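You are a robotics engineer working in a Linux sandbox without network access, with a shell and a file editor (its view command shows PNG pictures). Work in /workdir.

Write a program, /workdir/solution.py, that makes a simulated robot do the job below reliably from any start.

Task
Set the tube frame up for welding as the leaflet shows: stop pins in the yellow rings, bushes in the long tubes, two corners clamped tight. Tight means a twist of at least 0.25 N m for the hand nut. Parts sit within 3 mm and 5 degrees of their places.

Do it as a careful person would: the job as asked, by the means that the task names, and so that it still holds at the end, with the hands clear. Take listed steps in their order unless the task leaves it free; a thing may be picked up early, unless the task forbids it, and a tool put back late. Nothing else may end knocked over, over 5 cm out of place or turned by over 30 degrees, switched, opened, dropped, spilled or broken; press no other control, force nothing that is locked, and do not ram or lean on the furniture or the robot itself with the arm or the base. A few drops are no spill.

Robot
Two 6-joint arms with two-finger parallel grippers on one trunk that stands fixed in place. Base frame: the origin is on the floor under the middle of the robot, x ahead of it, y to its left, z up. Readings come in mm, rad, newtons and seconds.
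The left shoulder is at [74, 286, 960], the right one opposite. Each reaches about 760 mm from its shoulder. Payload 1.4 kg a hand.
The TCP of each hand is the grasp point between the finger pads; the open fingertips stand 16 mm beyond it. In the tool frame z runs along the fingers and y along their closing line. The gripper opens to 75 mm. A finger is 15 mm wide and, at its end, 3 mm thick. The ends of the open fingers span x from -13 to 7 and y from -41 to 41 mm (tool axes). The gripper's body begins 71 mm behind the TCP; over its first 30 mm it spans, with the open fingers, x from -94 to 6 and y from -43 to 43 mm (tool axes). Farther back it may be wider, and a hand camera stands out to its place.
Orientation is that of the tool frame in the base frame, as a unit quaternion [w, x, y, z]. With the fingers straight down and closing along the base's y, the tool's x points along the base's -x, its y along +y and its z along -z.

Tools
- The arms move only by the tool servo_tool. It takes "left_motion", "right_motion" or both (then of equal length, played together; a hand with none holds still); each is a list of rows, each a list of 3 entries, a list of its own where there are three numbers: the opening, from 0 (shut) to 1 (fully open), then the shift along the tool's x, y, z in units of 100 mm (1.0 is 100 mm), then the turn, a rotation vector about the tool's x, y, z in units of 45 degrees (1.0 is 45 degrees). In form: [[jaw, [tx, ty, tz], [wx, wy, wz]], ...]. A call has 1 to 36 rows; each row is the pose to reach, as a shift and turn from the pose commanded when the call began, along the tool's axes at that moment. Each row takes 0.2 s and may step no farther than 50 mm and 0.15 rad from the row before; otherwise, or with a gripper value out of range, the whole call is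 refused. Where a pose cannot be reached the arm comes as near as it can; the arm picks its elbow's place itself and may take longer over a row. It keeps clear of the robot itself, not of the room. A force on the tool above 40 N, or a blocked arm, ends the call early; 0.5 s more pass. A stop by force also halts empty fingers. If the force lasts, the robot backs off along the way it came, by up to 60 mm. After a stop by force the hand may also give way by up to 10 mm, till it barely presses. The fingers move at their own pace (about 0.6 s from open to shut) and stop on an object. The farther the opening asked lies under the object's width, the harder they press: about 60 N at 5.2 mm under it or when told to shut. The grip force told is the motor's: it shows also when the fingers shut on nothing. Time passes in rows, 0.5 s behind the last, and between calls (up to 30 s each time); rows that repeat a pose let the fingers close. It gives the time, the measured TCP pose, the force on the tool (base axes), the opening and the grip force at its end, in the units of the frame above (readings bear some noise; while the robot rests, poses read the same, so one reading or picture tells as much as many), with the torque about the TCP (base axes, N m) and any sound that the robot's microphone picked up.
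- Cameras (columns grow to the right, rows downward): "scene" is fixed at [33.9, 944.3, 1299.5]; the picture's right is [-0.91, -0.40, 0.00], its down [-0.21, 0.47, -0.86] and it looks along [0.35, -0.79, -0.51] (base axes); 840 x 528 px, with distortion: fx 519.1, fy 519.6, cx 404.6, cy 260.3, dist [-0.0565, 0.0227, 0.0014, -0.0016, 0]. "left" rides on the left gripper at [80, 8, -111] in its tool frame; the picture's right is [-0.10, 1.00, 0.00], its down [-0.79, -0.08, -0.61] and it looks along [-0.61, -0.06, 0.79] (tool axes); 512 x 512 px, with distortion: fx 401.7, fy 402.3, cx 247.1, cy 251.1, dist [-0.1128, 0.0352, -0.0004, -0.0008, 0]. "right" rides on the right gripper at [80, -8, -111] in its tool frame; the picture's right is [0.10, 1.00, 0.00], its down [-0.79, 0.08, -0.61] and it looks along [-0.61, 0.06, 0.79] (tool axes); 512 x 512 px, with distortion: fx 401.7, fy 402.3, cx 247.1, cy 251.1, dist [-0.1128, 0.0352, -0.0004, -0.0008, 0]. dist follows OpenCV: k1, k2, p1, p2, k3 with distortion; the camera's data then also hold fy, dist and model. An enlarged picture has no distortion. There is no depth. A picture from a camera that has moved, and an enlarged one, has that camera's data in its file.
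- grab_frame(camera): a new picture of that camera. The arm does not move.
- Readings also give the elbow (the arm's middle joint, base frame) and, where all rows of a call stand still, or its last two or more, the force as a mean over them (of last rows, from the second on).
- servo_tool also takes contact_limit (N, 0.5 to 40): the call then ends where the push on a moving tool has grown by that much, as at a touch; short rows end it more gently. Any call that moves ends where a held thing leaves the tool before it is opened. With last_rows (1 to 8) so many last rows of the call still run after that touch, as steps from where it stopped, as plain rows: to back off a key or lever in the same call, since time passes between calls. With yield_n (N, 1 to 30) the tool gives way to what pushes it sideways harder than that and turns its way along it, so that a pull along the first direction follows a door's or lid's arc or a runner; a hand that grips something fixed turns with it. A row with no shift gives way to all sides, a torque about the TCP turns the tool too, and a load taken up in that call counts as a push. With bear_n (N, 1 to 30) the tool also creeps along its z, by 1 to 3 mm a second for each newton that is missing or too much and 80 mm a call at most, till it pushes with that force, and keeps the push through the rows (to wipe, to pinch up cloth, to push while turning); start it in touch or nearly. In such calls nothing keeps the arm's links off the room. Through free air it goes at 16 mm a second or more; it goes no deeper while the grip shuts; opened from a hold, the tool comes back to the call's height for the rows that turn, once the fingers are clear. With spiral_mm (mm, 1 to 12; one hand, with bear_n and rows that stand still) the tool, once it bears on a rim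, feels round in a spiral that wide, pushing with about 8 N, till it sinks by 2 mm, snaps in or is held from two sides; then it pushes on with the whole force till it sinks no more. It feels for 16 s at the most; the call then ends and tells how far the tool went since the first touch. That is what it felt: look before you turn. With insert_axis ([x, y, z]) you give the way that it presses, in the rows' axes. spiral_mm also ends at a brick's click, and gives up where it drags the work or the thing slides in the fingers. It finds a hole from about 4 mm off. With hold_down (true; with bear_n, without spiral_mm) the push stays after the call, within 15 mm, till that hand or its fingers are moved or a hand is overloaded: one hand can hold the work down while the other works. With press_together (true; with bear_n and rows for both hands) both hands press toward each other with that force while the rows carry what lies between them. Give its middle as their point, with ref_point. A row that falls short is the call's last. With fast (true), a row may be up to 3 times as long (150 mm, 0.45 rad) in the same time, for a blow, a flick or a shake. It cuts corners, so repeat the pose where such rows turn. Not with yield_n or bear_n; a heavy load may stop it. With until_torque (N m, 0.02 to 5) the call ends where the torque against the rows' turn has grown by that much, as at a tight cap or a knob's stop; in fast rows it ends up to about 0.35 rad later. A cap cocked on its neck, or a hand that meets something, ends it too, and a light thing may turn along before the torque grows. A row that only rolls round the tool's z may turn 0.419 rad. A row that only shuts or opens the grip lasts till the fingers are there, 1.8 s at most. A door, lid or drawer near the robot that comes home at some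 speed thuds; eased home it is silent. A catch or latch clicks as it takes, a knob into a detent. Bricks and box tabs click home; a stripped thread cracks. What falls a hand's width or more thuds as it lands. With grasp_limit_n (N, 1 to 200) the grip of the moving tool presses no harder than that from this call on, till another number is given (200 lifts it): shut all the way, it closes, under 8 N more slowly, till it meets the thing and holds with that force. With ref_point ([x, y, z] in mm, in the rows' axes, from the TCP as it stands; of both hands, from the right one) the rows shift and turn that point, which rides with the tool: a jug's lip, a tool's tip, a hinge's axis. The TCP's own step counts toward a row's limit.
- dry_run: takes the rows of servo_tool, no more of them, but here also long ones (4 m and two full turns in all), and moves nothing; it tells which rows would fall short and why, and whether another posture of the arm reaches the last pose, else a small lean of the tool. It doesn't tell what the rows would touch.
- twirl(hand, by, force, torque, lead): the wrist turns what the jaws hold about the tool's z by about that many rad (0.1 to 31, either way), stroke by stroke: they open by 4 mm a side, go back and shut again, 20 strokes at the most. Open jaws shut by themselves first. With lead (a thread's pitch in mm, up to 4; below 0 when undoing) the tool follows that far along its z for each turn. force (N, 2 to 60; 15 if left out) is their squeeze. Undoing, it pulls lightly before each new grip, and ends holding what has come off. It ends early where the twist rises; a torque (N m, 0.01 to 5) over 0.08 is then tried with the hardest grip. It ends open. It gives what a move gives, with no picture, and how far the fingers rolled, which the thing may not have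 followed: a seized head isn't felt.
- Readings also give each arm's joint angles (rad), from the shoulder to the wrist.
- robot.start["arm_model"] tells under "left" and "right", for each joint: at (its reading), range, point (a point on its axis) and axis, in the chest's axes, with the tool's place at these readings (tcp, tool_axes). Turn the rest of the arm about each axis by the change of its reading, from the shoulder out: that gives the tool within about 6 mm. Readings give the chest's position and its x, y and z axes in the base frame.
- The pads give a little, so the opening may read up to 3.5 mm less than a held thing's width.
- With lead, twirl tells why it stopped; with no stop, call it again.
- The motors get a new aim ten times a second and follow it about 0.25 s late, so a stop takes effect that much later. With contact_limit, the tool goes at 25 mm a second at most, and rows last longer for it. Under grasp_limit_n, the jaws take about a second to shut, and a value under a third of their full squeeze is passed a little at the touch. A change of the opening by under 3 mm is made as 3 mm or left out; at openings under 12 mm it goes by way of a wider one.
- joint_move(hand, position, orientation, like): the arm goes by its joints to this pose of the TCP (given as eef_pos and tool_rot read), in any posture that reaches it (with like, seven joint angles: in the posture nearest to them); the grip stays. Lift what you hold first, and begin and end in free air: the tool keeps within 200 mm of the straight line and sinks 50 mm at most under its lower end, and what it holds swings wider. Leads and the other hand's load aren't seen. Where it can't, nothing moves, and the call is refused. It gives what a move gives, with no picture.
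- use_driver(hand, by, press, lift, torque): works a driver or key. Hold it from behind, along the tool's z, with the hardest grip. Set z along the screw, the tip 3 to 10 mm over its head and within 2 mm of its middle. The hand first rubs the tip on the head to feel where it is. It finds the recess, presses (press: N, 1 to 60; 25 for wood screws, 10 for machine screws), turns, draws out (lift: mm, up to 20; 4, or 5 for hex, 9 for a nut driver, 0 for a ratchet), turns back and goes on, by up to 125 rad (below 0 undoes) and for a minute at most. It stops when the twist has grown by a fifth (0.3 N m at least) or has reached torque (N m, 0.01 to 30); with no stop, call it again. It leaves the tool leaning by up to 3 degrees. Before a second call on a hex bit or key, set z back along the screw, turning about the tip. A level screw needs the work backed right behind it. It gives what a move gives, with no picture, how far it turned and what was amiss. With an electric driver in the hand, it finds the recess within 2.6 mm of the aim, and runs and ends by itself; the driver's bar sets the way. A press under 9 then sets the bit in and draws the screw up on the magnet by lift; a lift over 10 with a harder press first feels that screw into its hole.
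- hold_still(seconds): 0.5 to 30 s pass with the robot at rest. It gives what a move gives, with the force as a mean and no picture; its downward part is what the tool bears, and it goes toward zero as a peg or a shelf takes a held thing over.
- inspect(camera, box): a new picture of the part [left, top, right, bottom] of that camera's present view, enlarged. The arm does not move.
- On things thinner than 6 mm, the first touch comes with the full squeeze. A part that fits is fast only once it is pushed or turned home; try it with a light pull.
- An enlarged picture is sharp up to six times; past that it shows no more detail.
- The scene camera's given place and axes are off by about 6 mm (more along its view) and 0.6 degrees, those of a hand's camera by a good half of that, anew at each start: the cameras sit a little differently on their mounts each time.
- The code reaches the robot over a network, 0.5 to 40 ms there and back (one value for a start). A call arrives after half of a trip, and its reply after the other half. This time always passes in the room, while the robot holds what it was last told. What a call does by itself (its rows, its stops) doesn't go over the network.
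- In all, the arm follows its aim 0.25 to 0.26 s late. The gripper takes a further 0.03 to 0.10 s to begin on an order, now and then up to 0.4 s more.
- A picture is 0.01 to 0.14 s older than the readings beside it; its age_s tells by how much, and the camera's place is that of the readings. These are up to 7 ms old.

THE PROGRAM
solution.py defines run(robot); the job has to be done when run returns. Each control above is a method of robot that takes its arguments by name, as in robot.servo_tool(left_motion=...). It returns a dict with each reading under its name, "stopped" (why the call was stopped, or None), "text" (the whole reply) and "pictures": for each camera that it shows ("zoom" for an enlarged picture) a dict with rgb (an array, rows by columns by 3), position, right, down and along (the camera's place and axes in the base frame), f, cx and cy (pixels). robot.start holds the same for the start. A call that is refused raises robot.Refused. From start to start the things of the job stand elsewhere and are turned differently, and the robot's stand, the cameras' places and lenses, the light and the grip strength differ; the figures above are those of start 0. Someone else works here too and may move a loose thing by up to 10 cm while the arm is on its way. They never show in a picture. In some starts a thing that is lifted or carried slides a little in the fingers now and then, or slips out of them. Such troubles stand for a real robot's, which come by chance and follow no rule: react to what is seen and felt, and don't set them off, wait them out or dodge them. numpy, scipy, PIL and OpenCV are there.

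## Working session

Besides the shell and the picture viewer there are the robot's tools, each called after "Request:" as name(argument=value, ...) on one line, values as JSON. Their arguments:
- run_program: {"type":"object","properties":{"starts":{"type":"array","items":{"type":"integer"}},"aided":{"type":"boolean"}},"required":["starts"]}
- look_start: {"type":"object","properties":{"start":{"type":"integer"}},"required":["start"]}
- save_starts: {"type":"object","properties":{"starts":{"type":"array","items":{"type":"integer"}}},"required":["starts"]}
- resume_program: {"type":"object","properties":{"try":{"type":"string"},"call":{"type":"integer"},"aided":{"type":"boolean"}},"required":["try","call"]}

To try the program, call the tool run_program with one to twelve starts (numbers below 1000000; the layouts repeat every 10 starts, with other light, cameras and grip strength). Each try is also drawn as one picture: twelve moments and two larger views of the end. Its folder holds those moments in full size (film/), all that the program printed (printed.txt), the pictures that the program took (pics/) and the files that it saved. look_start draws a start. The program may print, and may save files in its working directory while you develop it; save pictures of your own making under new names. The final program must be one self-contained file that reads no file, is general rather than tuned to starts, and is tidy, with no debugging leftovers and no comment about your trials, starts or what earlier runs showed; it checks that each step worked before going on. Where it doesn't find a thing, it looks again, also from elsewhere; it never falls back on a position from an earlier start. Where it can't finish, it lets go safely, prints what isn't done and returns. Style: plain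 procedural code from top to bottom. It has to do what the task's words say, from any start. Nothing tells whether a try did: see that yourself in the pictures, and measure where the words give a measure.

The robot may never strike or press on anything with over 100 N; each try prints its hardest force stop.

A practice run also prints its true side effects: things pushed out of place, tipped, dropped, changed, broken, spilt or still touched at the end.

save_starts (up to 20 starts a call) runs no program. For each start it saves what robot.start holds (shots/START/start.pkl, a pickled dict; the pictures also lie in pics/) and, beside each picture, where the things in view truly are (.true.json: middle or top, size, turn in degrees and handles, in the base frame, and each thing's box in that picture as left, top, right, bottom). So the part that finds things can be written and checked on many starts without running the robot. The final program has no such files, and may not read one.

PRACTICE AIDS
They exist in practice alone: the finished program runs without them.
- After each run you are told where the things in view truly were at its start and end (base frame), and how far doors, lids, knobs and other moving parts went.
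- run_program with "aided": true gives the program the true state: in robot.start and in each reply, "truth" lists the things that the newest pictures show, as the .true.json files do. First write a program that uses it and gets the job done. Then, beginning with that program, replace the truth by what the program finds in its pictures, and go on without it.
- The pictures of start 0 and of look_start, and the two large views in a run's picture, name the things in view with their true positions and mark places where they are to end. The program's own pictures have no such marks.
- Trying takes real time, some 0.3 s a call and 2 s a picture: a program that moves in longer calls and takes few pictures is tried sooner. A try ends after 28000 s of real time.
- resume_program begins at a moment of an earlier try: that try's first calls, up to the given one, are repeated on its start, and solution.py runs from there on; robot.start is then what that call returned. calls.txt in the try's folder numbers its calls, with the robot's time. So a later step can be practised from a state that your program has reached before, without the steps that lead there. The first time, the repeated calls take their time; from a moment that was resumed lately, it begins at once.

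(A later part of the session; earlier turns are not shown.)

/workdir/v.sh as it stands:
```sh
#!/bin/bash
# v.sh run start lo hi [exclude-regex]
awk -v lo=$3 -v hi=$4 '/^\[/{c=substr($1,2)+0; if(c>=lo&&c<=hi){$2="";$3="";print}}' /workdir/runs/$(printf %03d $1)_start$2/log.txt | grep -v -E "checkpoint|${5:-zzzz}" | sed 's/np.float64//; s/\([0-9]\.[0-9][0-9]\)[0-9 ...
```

```bash
cd /workdir && ./v.sh 22 52 270 900 'sight|trim|settled|shove|pushed|dip|closed|grip' 150 | head -120
```

```text
[277 PUT pin 0.91 [0. 0. 0.] [ 1.33 0.38 -0.16]
[277 DRAG pin [ 250.95 -452.5 -22. ] [-0.18 -0.98 0. ] right 24.19 18.93 8 [-112.76 -41.04 0. ] [330. 65. 75.]
[280 seen pin 0.87 [ 0. -1.26 -0. ] [ 3.94 -3.35 -1.62]
[282 touch [-0.22 -0.17 1.23 0.09 -1.36 -0.09] [-0.18 1.16 -1.39 0.93 -0.28 -0.34]
[284 drawn [ 2.38 -3.09 3.02] [-0.36 1.79 -1.41 2.55 0.13 -0.5 ]
[294 GONE bush [ 7.94 -416.55 -15. ]
[294 REVIEWED 3 {'pin': 0, 'bush': 0} [('pin', (0.82), array([ -1., -474., 25.]), array([0., 0., 1.]))]
[294 DRAGGED [ -1.17 -474.15 24.5 0. 0. 0. 1. ] [ 138.19 -493.55 -22. -10.65 -0.18 -0.98 0. ]
[294 MOVE pin [ -1.17 -474.15 24.5 ] [-100. -50.] right 3.3 [9/0>9/0 gaps [8, 8]]
[296 seen pin 0.29 [-0. -0. -0.] [-6.19 -3.54 -2.73]
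[296 MISHAP a pin is not where it should be
[315 REVIEWED 8 {'pin': 1} [('pin', (0.88), array([ 154., -490., -22.]), array([-0.18, -0.98, -0. ]))]
[315 DRAG pin [ 153.63 -490.48 -22. ] [-0.18 -0.98 -0. ] right 6.17 4.9 24 [-64.01 -11.29 0. ] [340. 40. 75.]
[318 seen pin 0.82 [ 0. -0.9 -0. ] [ 0.59 -1.87 -2.51]
[322 touch [-0.41 -0.55 1.89 0.13 -0.88 -0.23] [-0.14 1.41 -0.81 0.16 -0.57 -0.25]
[323 drawn [-5.42 -1.44 -4.43] [-0.34 -0.12 1.12 2.07 0.47 -0.75]
[348 REVIEWED 10 {'pin': 1} [('pin', (0.67), array([ 104., -501., -22.]), array([-0.21, -0.98, -0. ]))]
[348 DRAGGED [ 103.67 -501.04 -22. -12.25 -0.21 -0.98 -0. ] [ 89.62 -501.77 -22. -10.09 -0.18 -0.98 -0. ]
[348 DRAG pin [ 103.67 -501.04 -22. ] [-0.21 -0.98 -0. ] right 3.36 2.17 24 [-24.62 4.34 0. ] [350. 25. -90.]
[350 seen pin 0.78 [-0. 0.19 0. ] [ 1.69 -0.43 -1.58]
[352 touch [-0.36 0.39 0.79 -0.19 0.01 -0.11] [-0.09 1.07 -0.22 -0.25 -0.19 -0.24]
[353 drawn [-4.41 -0.85 -0.53] [-0.18 -0.42 0.99 1.9 -0.67 0.31]
[376 REVIEWED 8 {'pin': 1} [('pin', (0.8), array([ 88., -498., -22.]), array([-0.17, -0.98, -0. ]))]
[376 DRAGGED [ 87.67 -498.41 -22. -10.02 -0.17 -0.98 -0. ] [ 79.04 -496.7 -22. -12.25 -0.21 -0.98 -0. ]
[376 MOVE pin [ 87.67 -498.41 -22. ] [-175. -125.] right 7.9 [-9/-9>0/0 gaps [8, 8]]
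[379 seen pin 0.7 [-0. 0.9 -0. ] [ 1.54 0.12 -1.18]
[393 PUT pin 0.84 [-0. -0.67 0. ] [-2.96 2.75 -0.96]
[393 MOVE pin [-177.96 -122.25 -22. ] [ 50. 150.] left 3.4 [-39/0>50/0 gaps [5, 8]]
[397 seen pin 0.89 [-0. 0.1 -0. ] [ 0.33 -0.73 -0.41]
[422 PUT pin 0.98 [ 0. -0. -0.] [ 1.73 -0.33 0.08]
[422 SEARCH pin []
[448 MOVE pin [-57.9 150.77 23.5 ] [100. 100.] left 2.4 [29/0>30/0 gaps [8, 8]]
[452 seen pin 0.13 [-0. -0. 0.] [ 1.3 5.91 -2.6 ]
[452 MISHAP a pin is not where it should be
[492 REVIEWED 17 {'pin': 0} [('pin', (0.63), array([-57., 148., 24.]), array([-0., -0., 1.]))]
[492 MOVE pin [-56.83 148.17 23.5 ] [100. 100.] left 1.6 [34/0>35/0 gaps [8, 8]]
[497 seen pin 0.08 [-0. -0. 0.] [ 3.06 0.88 -0.48]
[497 MISHAP a pin is not where it should be
[508 REVIEWED 3 {'pin': 0} [('pin', (0.84), array([-54., 147., 24.]), array([0., 0., 1.]))]
[508 MOVE pin [-53.96 146.7 23.5 ] [100. 100.] left 2.2 [29/0>30/0 gaps [8, 8]]
[510 seen pin 0.33 [-0. 0. -0.] [10.58 3.15 1.18]
[510 MISHAP a pin is not where it should be
[551 REVIEWED 17 {'pin': 1} [('pin', (0.8), array([ 50., 150., 2.]), array([0., 0., 1.]))]
[551 SEARCH pin []
[622 MOVE pin [ -21.03 -189.57 -13.5 ] [-100. -150.] right 7.3 [30/0>29/0 gaps [3, 8]]
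[624 seen pin 0.79 [ 0. -0. -0.] [ 0.55 -2.23 0.79]
[648 PUT pin 0.82 [-0. -0. 0.] [ 0.11 0.24 -0.28]
[648 MOVE pin [-100. -150. 1.5] [100. 100.] left 2.9 [41/0>41/0 gaps [8, 8]]
[651 seen pin 0.88 [-0. -0. -0.] [ 1.02 -0.16 -0.03]
[669 PUT pin 1.03 [ 0. -0. -0.] [ 2.34 0.58 -0.36]
[669 MOVE long tube [-23.74 226.15 -21.5 ] [-75.3 0. ] left 0.1 [0/0>0/0 gaps [8, 8]]
[671 seen long tube 1.09 [ 0. 0. -0.] [ 0.88 0.33 -0.69]
[698 PUT long tube 1.08 [ 0. 0. -0.32] [ 5.49 -2.09 0.52]
[698 MOVE long tube [ 58.64 280.35 -21.5 ] [75.3 0. ] left 3.4 [29/0>32/12 gaps [8, 8]]
[700 seen long tube 1.08 [-0. 0. 0.1] [-0.24 1.42 -0.34]
[727 PUT long tube 1.08 [ 0. -0. 0.32] [-2.61 -1.21 0.24]
[735 INSPECT long tube 1.03 [72.66 -1.71 12.45] -89.59 3.15 0.41
[735 INSPECT long tube 1.0 [-69.88 -2.63 12.49] 89.73 6.02 0.27
[735 NUDGE long tube right [-3.42 0. 8.93] [8]
[737 seen long tube 1.05 [ 0. -0. -0.06] [ 0.14 -0.31 0.28]
[740 wanted [-5.42 2.63] 0.27
[753 NUDGE long tube left [-58.29 0. 6.29] [8]
[758 seen long tube 1.06 [ 0. -0. -0.08] [2.51 0.01 0.2 ]
[766 wanted [2.64 1.71] -0.41
[793 INSPECT long tube 1.02 [74.92 2.52 12.47] -90.39 2.55 0.39
[793 INSPECT long tube 1.01 [-75.69 1.16 12.47] 90.04 1.22 0.04
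[793 NUDGE long tube left [-33.42 0. 8.25] [8]
[796 seen long tube 1.0 [-0. -0. -0.06] [ 0.09 -0.21 -0.04]
[803 wanted [ 0.38 -2.52] 0.39
[828 INSPECT long tube 1.03 [75.03 -2.27 12.47] -89.9 2.29 0.1
[828 INSPECT long tube 1.01 [-75.74 1.3 12.5 ] 90.02 1.37 0.02
[828 NUDGE long tube left [-58.29 0. 6.29] [8]
[831 seen long tube 0.9 [-0. -0. 0.04] [2.88 4.5 0.06]
[839 wanted [0.27 2.27] -0.1
[871 INSPECT long tube 0.02 [75.3 0. 12.5] -90.0 0.0 0.0
[871 INSPECT long tube 0.83 [-75.77 1.05 12.51] 90.01 1.15 0.01
[882 GONE long tube [75.3 0. 12.5]
[899 REVIEWED 9 {'long tube': 1} [('pin', (0.77), array([100., 100., 2.]), array([0., 0., 1.]))]
[899 SEARCH long tube []
```

```bash
cd /workdir; ls; wc -l src/*.py; cat src/p0*.py src/p1*.py src/p2*.py
```

```text
build.py
dbg.py
ed.py
exp_head.py
fake.py
fit3.py
kin.py
lib.py
lint.py
mont.py
old
pics
q.sh
r.py
runs
shots
solution.py
src
st0.pkl
st1.pkl
st1b.pkl
start0
t10.py
t11.py
t12.py
t13.py
t20.py
t21.py
t22.py
t23.py
t24.py
t25.py
t26.py
t3.py
t30.py
t31.py
t32.py
t33.py
t4.py
t40.py
t41.py
t42.py
t43.py
t44.py
t45.py
t46.py
t47.py
t48.py
t49.py
t5.py
t50.py
t51.py
t52.py
t53.py
t54.py
t55.py
t56.py
t57.py
t58.py
t59.py
t6.py
t60.py
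t61.py
t7.py
t8.py
t9.py
two.sh
v.sh
vis0.py
    77 src/p0_head.py
   110 src/p1_arm.py
    80 src/p2_shapes.py
   217 src/p3_see.py
   137 src/p4_fit.py
   204 src/p5_search.py
   308 src/p6_plan.py
   252 src/p7_move.py
   174 src/p8_look.py
   593 src/p9_job.py
  2152 total
"""Set a tube frame up for welding on a hole plate, with two soft arms and their hand cameras.

Lengths are in mm, angles in rad unless they are named degrees, poses are 4 x 4 matrices.
The world frame lies in the middle of the plate's top, x away from the robot, y along the plate.
"""
import functools
import itertools

import cv2
import numpy as np
from scipy.optimize import least_squares
from scipy.spatial.transform import Rotation

DEG = np.pi / 180
X, Y, Z = np.eye(3)
STATE = {}


# ---------------------------------------------------------------- poses

def turn(vector):
    vector = np.asarray(vector, float)
    T = np.tile(np.eye(4), vector.shape[:-1] + (1, 1))
    T[..., :3, :3] = Rotation.from_rotvec(vector.reshape(-1, 3)).as_matrix().reshape(vector.shape + (3,))
    return T


def spin(axis, angle):
    return turn(np.multiply.outer(angle, axis))


def shift(vector):
    vector = np.asarray(vector, float)
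    T = np.tile(np.eye(4), vector.shape[:-1] + (1, 1))
    T[..., :3, 3] = vector
    return T


def inverse(T):
    return np.linalg.inv(T)


def carry(T, points):
    return np.asarray(points, float) @ np.swapaxes(T[..., :3, :3], -1, -2) + T[..., None, :3, 3]


def pose_of(step):
    return shift(step[..., :3]) @ turn(step[..., 3:])


def step_of(T):
    rotation = Rotation.from_matrix(T[..., :3, :3].reshape(-1, 3, 3)).as_rotvec()
    return np.concatenate([T[..., :3, 3], rotation.reshape(T.shape[:-2] + (3,))], -1)


def length(vectors):
    return np.linalg.norm(vectors, axis=-1)


def unit(vector):
    return vector / (length(vector) + 1e-9)


def yaw_of(T):
    return np.arctan2(T[1, 0], T[0, 0])


def about(place, angle):
    """The turn about the vertical through the place."""
    return shift(place) @ spin(Z, angle) @ shift(-place)


def downward(place, yaw, lean=0.0):
    """Tool pose with the fingers down, leaning towards the direction yaw, the camera behind them."""
    return shift(place) @ spin(Z, yaw) @ spin(Y, np.pi - lean)


# ---------------------------------------------------------------- the arm's model

SIDE = {'left': 1, 'right': -1}
LOWEST = np.array([-2.58, -1.535, 0.26, -1.535, 0.035, -2.059])
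HIGHEST = np.array([2.58, 2.059, 3.054, 1.535, 3.106, 2.059])
UPPER_ARM, FOREARM, ELBOW_CRANK = 264.0, np.hypot(245, 60), np.arctan2(60, 245)
STIFFNESS = np.array([80e3, 80e3, 80e3, 10e3, 10e3, 10e3])
FRICTION_LAG = np.array([0.2, 0.7, 0.38, 0.25, 0.38, 0.33]) * DEG
MOUNT = {'left': pose_of(np.array([80, 8, -111, -0.4962, -0.5473, 1.6018])),
         'right': pose_of(np.array([80, -8, -111, -0.5333, -0.4835, 1.4155]))}
# Rows: joint offsets, sag per N m, play along the drive, play under weight, camera mount, shoulder.
ERROR_MEAN = np.array([[0, .8, 0, 1.4, 0, 0], [0, .05, -.02, .44, .11, 0], [-.18, -.05, -.02, -.02, -.05, -.02],
                       [0, 0, 0, .1, .16, 0], [0, 0, 0, 0, 0, 0], [0, 0, 0, 0, -.9, 0]]) * DEG
ERROR_SPREAD = np.array([[.01, .8, .8, 3, 1.5, 4], [0, .05, .05, .25, .2, 0], [.08, .06, .05, .05, .05, .05],
                         [0, 0, 0, .15, .15, 0], [2.2 / DEG, 2.2 / DEG, 4.5 / DEG, .3, .3, .3], [30 / DEG] * 3 + [.3, .35, 8]]) * DEG


def shoulder(hand):
    return shift([60, 300 * SIDE[hand], 960])


def chain(q):
    """The frames behind the joints 2 to 5, and the tool's, seen from the shoulder."""
    upper = spin(Z, q[..., 0]) @ shift([20, 0, 0]) @ spin(Y, q[..., 1])
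    fore = upper @ shift([0, 0, UPPER_ARM]) @ spin(Y, q[..., 2] - np.pi / 2)
    pitch = fore @ shift([245, 0, 60]) @ spin(Y, q[..., 3] - np.pi / 2)
    wrist = pitch @ shift([0, 0, -74]) @ spin(X, np.pi / 2 - q[..., 4])
    return upper, fore, pitch, wrist, wrist @ spin(Z, -q[..., 5]) @ spin(Y, np.pi) @ shift([44, 0, 166.3])


def unchain(T):
    """Joint angles for tool poses seen from the shoulder; beyond reach the elbow comes out straight."""
    x, y, z = T[..., :3, 0], T[..., :3, 1], T[..., :3, 2]
    wrist = T[..., :3, 3] - 44 * x - 166.3 * z
    q1 = np.arctan2(wrist[..., 1], wrist[..., 0])
    c, s = np.cos(q1), np.sin(q1)
    pitch = np.arctan2(z[..., 0] * c + z[..., 1] * s, -z[..., 2])
    q5 = np.arccos(np.clip(z[..., 1] * c - z[..., 0] * s, -1, 1))
    axis = np.stack([np.cos(pitch) * c, np.cos(pitch) * s, np.sin(pitch)], -1)
    q6 = np.arctan2((y * axis).sum(-1), -(x * axis).sum(-1))
    out, up = length(wrist[..., :2]) - 20 - 74 * np.sin(pitch), wrist[..., 2] + 74 * np.cos(pitch)
    bend = np.arccos(np.clip((out ** 2 + up ** 2 - UPPER_ARM ** 2 - FOREARM ** 2) / (2 * UPPER_ARM * FOREARM), -1, 1))
    q2 = np.arctan2(out, up) - np.arctan2(FOREARM * np.sin(bend), UPPER_ARM + FOREARM * np.cos(bend))
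    q3 = bend + ELBOW_CRANK
    return np.stack([q1, q2, q3, np.pi - pitch - q2 - q3, q5, q6], -1)


def weight_torques(q):
    """What the arm's own weight puts on each joint, less its usual value, in N m."""
    frames = chain(q)
    a, b, c, d, _ = (T[..., :3, 3] for T in frames)
    masses = [(1, (a + b) / 2, 1.0), (2, b, 0.5), (2, (b + c) / 2, 0.7), (3, c, 0.4), (4, d, 0.4),
              (4, d + 70 * frames[4][..., :3, 2], 0.7)]
    torques = np.zeros(q.shape) - [0, 10, 4.7, 0, 0, 0]
    for joint, T in enumerate(frames[:4], 1):
        axis = T[..., :3, 1] if joint < 4 else -T[..., :3, 0]
        for link, middle, kg in masses:
            if link >= joint:
                torques[..., joint] += (np.cross(middle - T[..., :3, 3], -9.81e-3 * kg * Z) * axis).sum(-1)
    return torques


def joint_errors(errors, torques, drive):
    return errors[0] + errors[1] * torques + errors[2] * drive + errors[3] * np.tanh(torques / 0.1)


def arm_base(hand, errors):
    return STATE['floor'] @ shoulder(hand) @ pose_of(errors[5])


def true_tool(hand, q, drive=0.0):
    """Where the tool truly is when the motors read q; drive is the way each motor last pushed."""
    errors = STATE[hand]['errors']
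    return arm_base(hand, errors) @ chain(q + joint_errors(errors, weight_torques(q), drive))[-1]


def joints_for(hand, T, drive=0.0):
    errors = STATE[hand]['errors']
    q = unchain(inverse(arm_base(hand, errors)) @ T)
    return q - joint_errors(errors, weight_torques(q - errors[0]), drive)


def within_range(q):
    """The nearest joint angles that may be commanded; a straight elbow would read as a great force."""
    return np.clip(q, np.maximum(LOWEST + 0.01, [-9, -9, ELBOW_CRANK + 0.22, -9, -9, -9]), HIGHEST - 0.01)


def crowding(hand, T):
    """By how much the hand's camera comes too near to the arm's own shoulder."""
    camera = T[..., :3, 3] + T[..., :3, :3] @ [95, 0, -125]
    return np.maximum(0, 100 - length(camera[..., :2] - arm_base(hand, STATE[hand]['errors'])[:2, 3]))


def strain(hand, T):
    """What a tool pose costs: nothing well within the joints' ranges, more towards their ends, infinite beyond."""
    errors = STATE[hand]['errors']
    q = unchain(inverse(arm_base(hand, errors)) @ T) - errors[0]
    slack = np.minimum(np.minimum(q - LOWEST, HIGHEST - q).min(-1), (q[..., 2] - ELBOW_CRANK - 0.16) / 2.5)
    return np.where((slack > 0.06) & (crowding(hand, T) == 0), (np.maximum(0, 0.22 - slack) / 0.12) ** 2, np.inf)


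def slopes(q):
    """How the tool moves along and about its own axes with each joint."""
    return step_of(inverse(chain(q)[-1]) @ chain(q + 1e-5 * np.eye(6))[-1]).T / 1e-5


def mount(hand):
    return MOUNT[hand] @ pose_of(STATE[hand]['errors'][4])


# ---------------------------------------------------------------- shapes

TABLE = -34.0
TALLEST = TABLE + 41
GRID = np.array([(x, y, 0) for x in range(-100, 101, 50) for y in range(-150, 151, 50)], float)
RINGED = np.array([(abs(x), abs(y)) in ((50, 150), (100, 100)) for x, y, _ in GRID])
STUDS = np.array([(50, -100, 0), (-50, 100, 0)], float)
STUD_TOP, PITCH = 60.0, 1.5
BRIGHT, STEEL = np.ones(3) / 3, np.zeros(3)


def circle(radius, z, count=32):
    angle = np.arange(count) * 2 * np.pi / count
    return np.stack([radius * np.cos(angle), radius * np.sin(angle), np.full(count, float(z))], 1)


def lathe(*profile):
    return np.vstack([circle(radius, z) for radius, z in profile])


def box(xs, ys, zs):
    return np.array(list(itertools.product(xs, ys, zs)), float)


def tube_shape(half, holed):
    """A mitred square tube along x, its long side towards +y. Faces run anticlockwise seen from outside."""
    top = np.array([(half, 12.5, 12.5), (-half, 12.5, 12.5), (25 - half, -12.5, 12.5), (half - 25, -12.5, 12.5)])
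    bottom = top * [1, 1, -1]
    faces = [(top, Z), (np.array([top[1], top[0], bottom[0], bottom[1]]), Y),
             (np.array([top[3], top[2], bottom[2], bottom[3]]), -Y)]
    faces += [(circle(8, 12.5)[::-1], Z)] * holed
    return dict(solids=[np.vstack([top, bottom])], faces=faces, tint=STEEL, hue=None, period=360,
                rests=[(0, 12.5), (90, 12.5), (-90, 12.5)])


def nut_solids():
    lobe = lathe((8, -0.8), (8, 13), (7, 14)) + [13, 0, 0]
    return [lathe((11, -15), (11, -1)), lathe((18.3, -1), (18.3, 13), (12, 15))] + list(
        carry(spin(Z, np.arange(6) * np.pi / 3), lobe))


def leaflet_shape():
    edge, rise = box((0,), (-211, 211), (0,)), np.array([150, 0, 260])
    strips = [np.vstack([edge + rise * k / 20, edge + rise * (k + 1) / 20]) for k in range(20)]
    return dict(solids=strips, seen=[np.vstack([edge, edge + rise])], faces=[], tint=BRIGHT, period=360, rests=[(0, 6)])


# solids are convex; tint weighs the colours so that the part stands out from its surroundings; faces are brighter
# than what borders them when they look up; rests are (roll in degrees, height of the origin); period is the turn,
# in degrees, after which the upright part looks the same; shank is the length that sinks into a hole.
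SHAPES = {
    'pin': dict(solids=[lathe((6.4, -20.5), (7.85, -18), (7.85, -1.5)), lathe((12, -1.5), (12, 16.5), (9.5, 20.5))],
                faces=[(circle(9.5, 20.5), Z), (circle(6.4, -20.5), -Z)], tint=STEEL, hue=None, period=0, shank=19,
                rests=[(0, 20.5), (90, 12), (180, 20.5)]),
    'bush': dict(solids=[lathe((6.4, -19), (7.85, -16.5), (7.85, 4)), lathe((12, 4), (12, 18), (11, 19))],
                 faces=[(circle(4, 19)[::-1], Z)], tint=np.array([.5, .5, -1]), hue=43, period=0, shank=23,
                 rests=[(0, 19), (79, 11), (180, 19)]),
    'washer': dict(solids=[lathe((13, -4.05), (13, 4.05))], tint=STEEL, hue=None, period=0,
                   faces=[(circle(13, 4.05), Z), (circle(5.2, 4.5)[::-1], Z)], rests=[(0, 4.5), (90, 13)]),
    'bar': dict(solids=[box((-50, 50), (-11, 11), (-7, 7))], faces=[(circle(5.6, 7)[::-1], Z)],
                tint=np.array([1., -1, 0]), hue=22, period=180, rests=[(0, 7), (90, 11)]),
    'nut': dict(solids=nut_solids(), faces=[], tint=np.array([1., -1, 0]), hue=2, period=60,
                rests=[(0, 15), (90, 19.3), (60, 17.1), (180, 15)]),
    'long tube': tube_shape(137, True),
    'short tube': tube_shape(87, False),
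    'rack': dict(solids=[box((-117, 117), (-45, 45), (-15, 15))], extras=[box((-137, 137), (-13, 13), (-5,))],
                 faces=[], tint=np.array([-1., 0, 1]), hue=213, period=180, rests=[(0, 15)]),
    'leaflet': leaflet_shape(),
}

# A finger's cross-sections from its tip: tool z, its back edge's x, its thickness. Its front edge lies at x = 7.
FINGER = np.array([(16, -5, 3), (9, -13, 3.5), (1, -20, 5), (-12, -30, 6.5), (-31, -45, 13), (-43, -58, 19),
                   (-52, -75, 23), (-56, -95, 24), (-70, -95, 26)], float)


def finger_solids(width):
    slices = [box((back, 7), (width / 2, width / 2 + thick), (z,)) for z, back, thick in FINGER]
    return [np.vstack(pair) * [1, side, 1] for side in (1, -1) for pair in zip(slices, slices[1:])]
```

```bash
cd /workdir; cat src/p3*.py src/p4*.py
```

```text
# ---------------------------------------------------------------- pictures

FINE = np.float32(64)


def make_view(hand, picture, q, drive, width):
    """A picture without distortion, with the camera's pose and the mask of what the hand itself hides."""
    rgb = picture['rgb'].astype(np.float32)
    K = np.array([[picture['f'], 0, picture['cx']], [0, picture.get('fy', picture['f']), picture['cy']], [0, 0, 1]])
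    free = np.ones(rgb.shape[:2], np.uint8)
    if 'dist' in picture:
        wider = K + [[0, 0, 24], [0, 0, 24], [0, 0, 0]]
        maps = cv2.initUndistortRectifyMap(K, np.array(picture['dist']), None, wider, (560, 560), cv2.CV_32FC1)
        rgb = cv2.remap(rgb, *maps, cv2.INTER_CUBIC, borderMode=cv2.BORDER_REPLICATE)
        free, K = cv2.remap(free, *maps, cv2.INTER_NEAREST), wider
    rgb = cv2.GaussianBlur(rgb, (0, 0), 0.7)
    grain = np.median(length(rgb[40:-43:3, 40:-40:3] - rgb[43:-40:3, 40:-40:3])) / 3 ** 0.5
    view = dict(hand=hand, rgb=np.uint16(rgb.clip(0) * FINE), grain=grain, K=K, q=q, drive=drive, width=width, frame=free)
    place_view(view)
    return view


def place_view(view):
    hand = view['hand']
    view['camera'] = true_tool(hand, view['q'], view['drive']) @ mount(hand)
    hidden = 1 - view['frame']
    for solid in finger_solids(view['width']) + [box((-95, 8), (-65, 65), (-80, -68))]:
        corners = pixels(view, solid, mount(hand))
        cv2.fillConvexPoly(hidden, cv2.convexHull(np.round(corners).astype(np.int32)), 1)
    grow = 2 * round(view['K'][0, 0] / 130) + 1
    view['free'] = 1 - cv2.dilate(hidden, np.ones((grow, grow), np.uint8), borderValue=1)


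def pixels(view, points, camera=None):
    camera = view['camera'] if camera is None else camera
    seen = (points - camera[:3, 3]) @ camera[:3, :3] @ view['K'].T
    return seen[..., :2] / np.maximum(seen[..., 2:], 5)


def on_plane(view, uv, z, camera=None):
    camera = view['camera'] if camera is None else camera
    rays = np.c_[uv, np.ones(len(uv))] @ inverse(view['K']).T @ camera[:3, :3].T
    return camera[:3, 3] + rays * (z - camera[2, 3]) / np.minimum(rays[:, 2:], -1e-3)


def sample(image, uv, mode=cv2.INTER_LINEAR):
    if not uv.size:
        return np.zeros(uv.shape[:-1] + image.shape[2:])
    flat = np.clip(uv, -9, 9999).astype(np.float32).reshape(-1, uv.shape[-2], 2)
    return cv2.remap(image, flat, None, mode).reshape(uv.shape[:-1] + image.shape[2:])


def colours_at(view, uv, mode=cv2.INTER_LINEAR):
    return sample(view['rgb'], uv, mode) / FINE


def visible(view, uv):
    return sample(view['free'], uv, cv2.INTER_NEAREST) > 0


def steepest(falls, offsets, liking=1.0):
    """Where each row of falls peaks, between its samples, and how high."""
    best = (falls * liking)[..., 1:-1].argmax(-1)[..., None] + 1
    before, peak, after = (np.take_along_axis(falls, best + k, -1)[..., 0] for k in (-1, 0, 1))
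    between = np.clip(0.5 * (after - before) / np.maximum(2 * peak - before - after, 1e-6), -0.5, 0.5)
    return offsets[best[..., 0]] + between * (offsets[1] - offsets[0]), peak


# ---------------------------------------------------------------- the plate, and the arms' errors from it

def dark_spots(view):
    """Middles of round dark spots, and whether yellow surrounds each."""
    rgb = view['rgb'] / FINE
    grey = rgb @ BRIGHT
    ground = cv2.morphologyEx(grey, cv2.MORPH_CLOSE, np.ones((51, 51), np.uint8))
    yellow = rgb[..., :2].min(2) - rgb[..., 2] > 0.35 * rgb.max(2) + 10
    spots = []
    for border in cv2.findContours(((grey < 0.6 * ground) & ~yellow).astype(np.uint8), cv2.RETR_LIST,
                                   cv2.CHAIN_APPROX_NONE)[0]:
        area = cv2.contourArea(border)
        if not 50 < area < 4000 or not view['free'][border[:, 0, 1], border[:, 0, 0]].all():
            continue
        (u, v), (wide, high), angle = cv2.fitEllipse(border)
        if abs(area / (np.pi * wide * high / 4) - 1) < 0.08 and min(wide, high) > 0.25 * max(wide, high):
            around = cv2.ellipse2Poly((int(u), int(v)), (int(wide * .7), int(high * .7)), int(angle), 0, 360, 20)
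            around = around.clip(0, len(grey) - 1)
            if not yellow[int(v), int(u)]:
                spots.append((u, v, yellow[around[:, 1], around[:, 0]].mean() > 0.5))
    spots = np.array(spots).reshape(-1, 3)
    return spots[:, :2], spots[:, 2] > 0


def camera_from(view, uv, points, camera, spread):
    """The camera pose that shows the points at uv, and the weight of that finding, about the tool's point."""
    tool = camera @ inverse(mount(view['hand']))
    scale = spread * np.array([1, 1, 1, 0.004, 0.004, 0.004])

    def moved(step):
        return tool @ pose_of(step * scale) @ mount(view['hand'])

    found = least_squares(lambda step: np.r_[(pixels(view, points, moved(step)) - uv).ravel() / 0.25, step],
                          np.zeros(6), loss='soft_l1', f_scale=2)
    return moved(found.x), inverse(found.jac.T @ found.jac) * np.outer(scale, scale)


def match_holes(view):
    """The camera's pose from the plate's holes and rings when the arm's errors are still unknown."""
    uv, ringed = dark_spots(view)
    if ringed.sum() < 2 or len(uv) < 10:
        return None
    spots = on_plane(view, uv, 0)
    steps = (spots[:, None] - spots).reshape(-1, 3)
    steps = steps[abs(length(steps) - 50) < 9]
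    if len(steps) < 10:
        return None
    yaw = np.angle(np.exp(4j * np.arctan2(steps[:, 1], steps[:, 0])).sum()) / 4
    camera = spin(Z, -yaw) @ view['camera']
    camera[2, 3] *= 50 / np.median(length(steps))

    def misses(spots):
        return length(spots[..., None, :] - GRID) + 50 * (ringed[:, None] != RINGED)

    spots = on_plane(view, uv, 0, camera)
    slides = (GRID[RINGED] - spots[ringed, None]).reshape(-1, 3)
    scores = np.maximum(0, 1 - (misses(spots + slides[:, None]).min(2) / 15) ** 2) @ (1 + 2 * ringed)
    camera = shift(slides[np.argmax(scores - length(slides) / 30)]) @ camera
    for tolerance in (14, 8, 4, 2):
        miss = misses(on_plane(view, uv, 0, camera))
        good = miss.min(1) < tolerance
        if good.sum() < 9:
            return None
        camera = camera_from(view, uv[good], GRID[miss.argmin(1)[good]], camera, 30)[0]
    return camera if (good & ringed).sum() >= 2 else None


def measure_holes(view, camera, reach):
    """The exact middles in the picture of the holes and rings that show whole, and which they are."""
    offsets = np.arange(-reach, reach + 0.01, 0.2)
    rim = circle(1, 0)
    radii = np.where(RINGED, 15.5, 8.0)[:, None, None, None] + offsets[:, None]
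    uv = pixels(view, GRID[:, None, None] + rim[:, None] * radii, camera)
    colours = colours_at(view, uv, cv2.INTER_CUBIC)
    profiles = np.where(RINGED[:, None, None], colours @ [.5, .5, -1], -colours @ BRIGHT)
    found, slope = steepest(-np.gradient(profiles, offsets, axis=-1), offsets)
    usable = visible(view, uv).all(2) & (slope > 3)
    basis = np.c_[rim[:, :2], np.ones(len(rim))]
    holes, middles = [], []
    for hole in np.flatnonzero(usable.mean(1) > 0.75):
        weight = usable[hole] * 1.0
        for _ in range(6):
            fit = np.linalg.lstsq(basis * weight[:, None], found[hole] * weight, rcond=None)[0]
            miss = found[hole] - basis @ fit
            weight = usable[hole] / np.sqrt(1 + (miss / 0.2) ** 2)
        if (usable[hole] & (abs(miss) < 0.4)).mean() > 0.75 and abs(fit[2]) < 0.5:
            holes.append(hole)
            middles.append(GRID[hole] + [fit[0], fit[1], 0])
    return pixels(view, np.reshape(middles, (-1, 3)), camera), GRID[holes]


def sight_plate(view, camera, spread):
    """Set the view's camera by the plate's holes. Gives that as evidence on the arm's errors, or None."""
    guess = camera
    for reach in (3.5, 1.6):
        uv, holes = measure_holes(view, camera, reach)
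        if len(holes) < 3:
            return None
        camera, doubt = camera_from(view, uv, holes, guess, 3)
    if np.median(length(pixels(view, holes, camera) - uv)) > 0.6:
        return None
    view['camera'] = camera_from(view, uv, holes, guess, spread)[0]
    doubt = doubt + np.diag([0.3, 0.3, 0.2, 0.0012, 0.0012, 0.0012]) ** 2
    return view['q'], view['drive'], camera, inverse(np.linalg.cholesky(doubt))


def calibrate(hand):
    arm = STATE[hand]
    q, drive, cameras, weights = (np.array(column) for column in zip(*arm['sightings']))
    torques = weight_torques(q)

    def misses(scaled):
        errors = ERROR_MEAN + scaled.reshape(6, 6) * ERROR_SPREAD
        tools = arm_base(hand, errors) @ chain(q + joint_errors(errors, torques, drive))[-1]
        steps = step_of(inverse(tools) @ cameras @ inverse(MOUNT[hand] @ pose_of(errors[4])))
        return np.r_[(weights @ steps[..., None]).ravel(), scaled]

    start = (arm['errors'] - ERROR_MEAN) / np.maximum(ERROR_SPREAD, 1e-9)
    found = least_squares(misses, start.ravel(), loss='soft_l1', f_scale=2.5, ftol=1e-4)
    arm['errors'] = ERROR_MEAN + found.x.reshape(6, 6) * ERROR_SPREAD
    return np.median(abs(found.fun[:-36]))


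def rough_plate(views):
    """The plate's middle from the yellow rings in the views, good to a few centimetres."""
    rings = [on_plane(view, uv[ringed], 0) for view in views for uv, ringed in [dark_spots(view)]]
    rings = np.vstack(rings)
    if len(rings) < 4:
        return None
    middles = (rings[:, None] - GRID[RINGED]).reshape(-1, 3)
    miss = length(rings[:, None] - GRID[RINGED] - middles[:, None, None]).min(2)
    return middles[np.maximum(0, 1 - (miss / 40) ** 2).sum(1).argmax()]


def learn_errors(hand, views):
    sightings = STATE[hand]['sightings']
    for view in sorted(views, key=lambda view: -dark_spots(view)[1].sum()):
        place_view(view)
        camera = match_holes(view)
        sighting = None if camera is None and not sightings else sight_plate(
            view, view['camera'] if camera is None else camera, 3)
        if sighting:
            sightings.append(sighting)
            calibrate(hand)
    for view in views:
        place_view(view)
    return len(sightings) >= 5 and calibrate(hand) < 1.5


# ---------------------------------------------------------------- heights of the scene

CORNER, CELLS = np.array([-450.0, -800.0]), (1600, 950)


def part(kind, T, **more):
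    return dict(kind=kind, T=T, placed=False, **more)


def solids_of(thing):
    return [carry(thing['T'], solid) for solid in SHAPES[thing['kind']]['solids']]


def raise_to(heights, solid):
    corners = np.round((solid[:, :2] - CORNER) * 16).astype(np.int32)
    cv2.fillConvexPoly(heights, cv2.convexHull(corners), float(solid[:, 2].max()), shift=4)


def height_map(things, without=()):
    """The height of whatever stands at each square millimetre."""
    solids = [box((-127.5, 127.5), (-177.5, 177.5), (0,))] + [circle(5, STUD_TOP) + stud for stud in STUDS]
    solids.append(carry(STATE['floor'], box((-200, 172), (-400, 400), (842,))))
    for thing in things:
        if not any(thing is other for other in without):
            solids += solids_of(thing) + [carry(thing['T'], extra) for extra in SHAPES[thing['kind']].get('extras', [])]
    heights = np.full(CELLS, TABLE, np.float32)
    for solid in sorted(solids, key=lambda solid: solid[:, 2].max()):
        raise_to(heights, solid)
    return heights


def height_at(heights, points):
    cells = (points[..., :2] - CORNER + 0.5).astype(int)
    return heights[cells[..., 1].clip(0, CELLS[0] - 1), cells[..., 0].clip(0, CELLS[1] - 1)]


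# ---------------------------------------------------------------- finding parts by their outlines

def spread_along(view, loop, spacing):
    """Points at even steps in the picture round a closed loop, and the way the loop runs at each."""
    loop = np.vstack([loop, loop[:1]])
    runs = np.diff(pixels(view, loop), axis=0)
    ends = np.r_[0, np.cumsum(length(runs) + 1e-6)]
    at = np.linspace(0, ends[-1], int(np.clip(ends[-1] / spacing, 10, 160)), endpoint=False) + 0.01
    points = np.stack([np.interp(at, ends, column) for column in loop.T], 1)
    runs = runs[np.searchsorted(ends, at).clip(1, len(runs)) - 1]
    return points, np.stack([runs[:, 1], -runs[:, 0]], 1) / (length(runs)[:, None] + 1e-9)


def in_sight(view, points, heights):
    towards = view['camera'][:3, 3] - points
    sight = points + np.multiply.outer(np.arange(2, 80, 3), towards / length(towards)[..., None])
    return (sight[..., 2] > height_at(heights, sight) - 0.5).all(0)


def outline(view, kind, T, heights=None):
    """Points on the part's edges as the view shows them, their outward normals and the tint that falls there."""
    shape = SHAPES[kind]
    spacing = max(2.5, view['K'][0, 0] * 2.0 / length(T[:3, 3] - view['camera'][:3, 3]))
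    found = []
    solids = [carry(T, solid) for solid in shape.get('seen', shape['solids'])]
    flats = [pixels(view, solid).astype(np.float32) for solid in solids]
    orders = [cv2.convexHull(flat, returnPoints=False)[:, 0] for flat in flats]
    for index, (solid, order) in enumerate(zip(solids, orders)):
        points, normals = spread_along(view, solid[order], spacing)
        beside, keep = pixels(view, points) + normals, np.ones(len(points), bool)
        for other in range(len(solids)):
            if other != index:
                corners = flats[other][orders[other]]
                runs, to = np.roll(corners, -1, 0) - corners, beside[:, None] - corners
                keep &= (runs[:, 0] * to[..., 1] - runs[:, 1] * to[..., 0] < 0).any(1)
        found.append((points[keep], normals[keep], np.tile(shape['tint'], (keep.sum(), 1))))
    for loop, normal in shape['faces']:
        towards = view['camera'][:3, 3] - carry(T, loop).mean(0)
        if towards @ T[:3, :3] @ normal > 0.1 * length(towards):
            points, normals = spread_along(view, carry(T, loop), spacing)
            found.append((points, -normals, np.tile(BRIGHT * shape['tint'].any(), (len(points), 1))))
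    points, normals, tints = (np.vstack(column) for column in zip(*found))
    keep = visible(view, pixels(view, points)) & ((points - view['camera'][:3, 3]) @ view['camera'][:3, 2] > 30)
    if heights is not None:
        keep &= in_sight(view, points, heights)
    return points[keep], normals[keep], tints[keep], keep.mean()


def fall(steps, tints):
    """Colour steps as drops of their tints; where the tint is nil, a step of any kind counts."""
    return np.where(tints.any(-1), (steps * tints).sum(-1), length(steps) / 3 ** 0.5)


def contrast(view, uv, normals, tints, gap):
    """How clear an edge of the right kind and direction lies at each point: about 1 for a clear one."""
    inner, outer = colours_at(view, uv - gap * normals), colours_at(view, uv + gap * normals)
    drop, light = fall(inner - outer, tints), (inner + outer) @ BRIGHT / 2
    if tints.any():
        return np.clip(drop / (0.26 * light + 3), -0.5, 1)
    runs = gap * normals[:, ::-1] * [1, -1]
    along = fall(colours_at(view, uv - runs) - colours_at(view, uv + runs), tints)
    return np.clip((1.15 * drop ** 2 - 1.8 * along ** 2) / (drop ** 2 + (view['grain'] + 0.01 * light + 0.1) ** 2), -0.4, 1.1)


def match(view, kind, T, heights=None):
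    """The share of the outline that lies on sharp edges in the view, and the share of it that the view can show."""
    points, normals, tints, shown = outline(view, kind, T, heights)
    if len(points) < 8:
        return 0.0, 0.0
    return float(np.mean(contrast(view, pixels(view, points), normals, tints, 1.3))), shown


def edge_misses(view, kind, T, nudges, reach, heights):
    """Per outline point: how it moves with each nudge of the part, how far off the nearest edge lies within the
    reach, and the weight of that."""
    points, normals, tints, _ = outline(view, kind, T, heights)
    if len(points) < 8:
        return np.zeros((0, len(nudges) + 2))
    uv, offsets = pixels(view, points), np.linspace(-reach, reach, 21)
    colours = colours_at(view, uv[:, None] + normals[:, None] * offsets[:, None], cv2.INTER_CUBIC)
    falls = fall(-np.gradient(colours, offsets, axis=1), tints[:, None])
    miss, slope = steepest(falls, offsets, 1 - 0.5 * (offsets / reach) ** 2)
    trust = np.clip(slope / (0.05 * colours.mean((1, 2)) + 1), 0, 1) ** 2 * min(1, 30 / len(points)) / 0.1
    return np.c_[((pixels(view, carry(nudges, points)) - uv) * normals).sum(-1).T, miss, trust]


def refine(views, kind, T, frame, spread, heights=None, reaches=(5, 3, 2, 2)):
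    """Fit the outline to the edges. spread gives the doubt of T along and about the axes of frame."""
    spread, step, start = np.array(spread, float), np.zeros(6), inverse(frame) @ T
    for reach in reaches:
        nudges = frame @ pose_of((step + 0.01 * np.eye(6)) * spread) @ start @ inverse(T)
        rows = np.vstack([edge_misses(view, kind, T, nudges, reach, heights) for view in views])
        effect, miss, trust, change = rows[:, :6] / 0.01, rows[:, 6], rows[:, 7], np.zeros(6)
        for scale in np.array([1, 0.5, 0.3, 0.2, 0.2]) * reach:
            weight = trust / (1 + ((miss - effect @ change) / scale) ** 2) ** 2
            change = np.linalg.solve((effect.T * weight) @ effect + np.eye(6), effect.T @ (weight * miss) - step)
        step = step + change
        T = frame @ pose_of(step * spread) @ start
    return T
```

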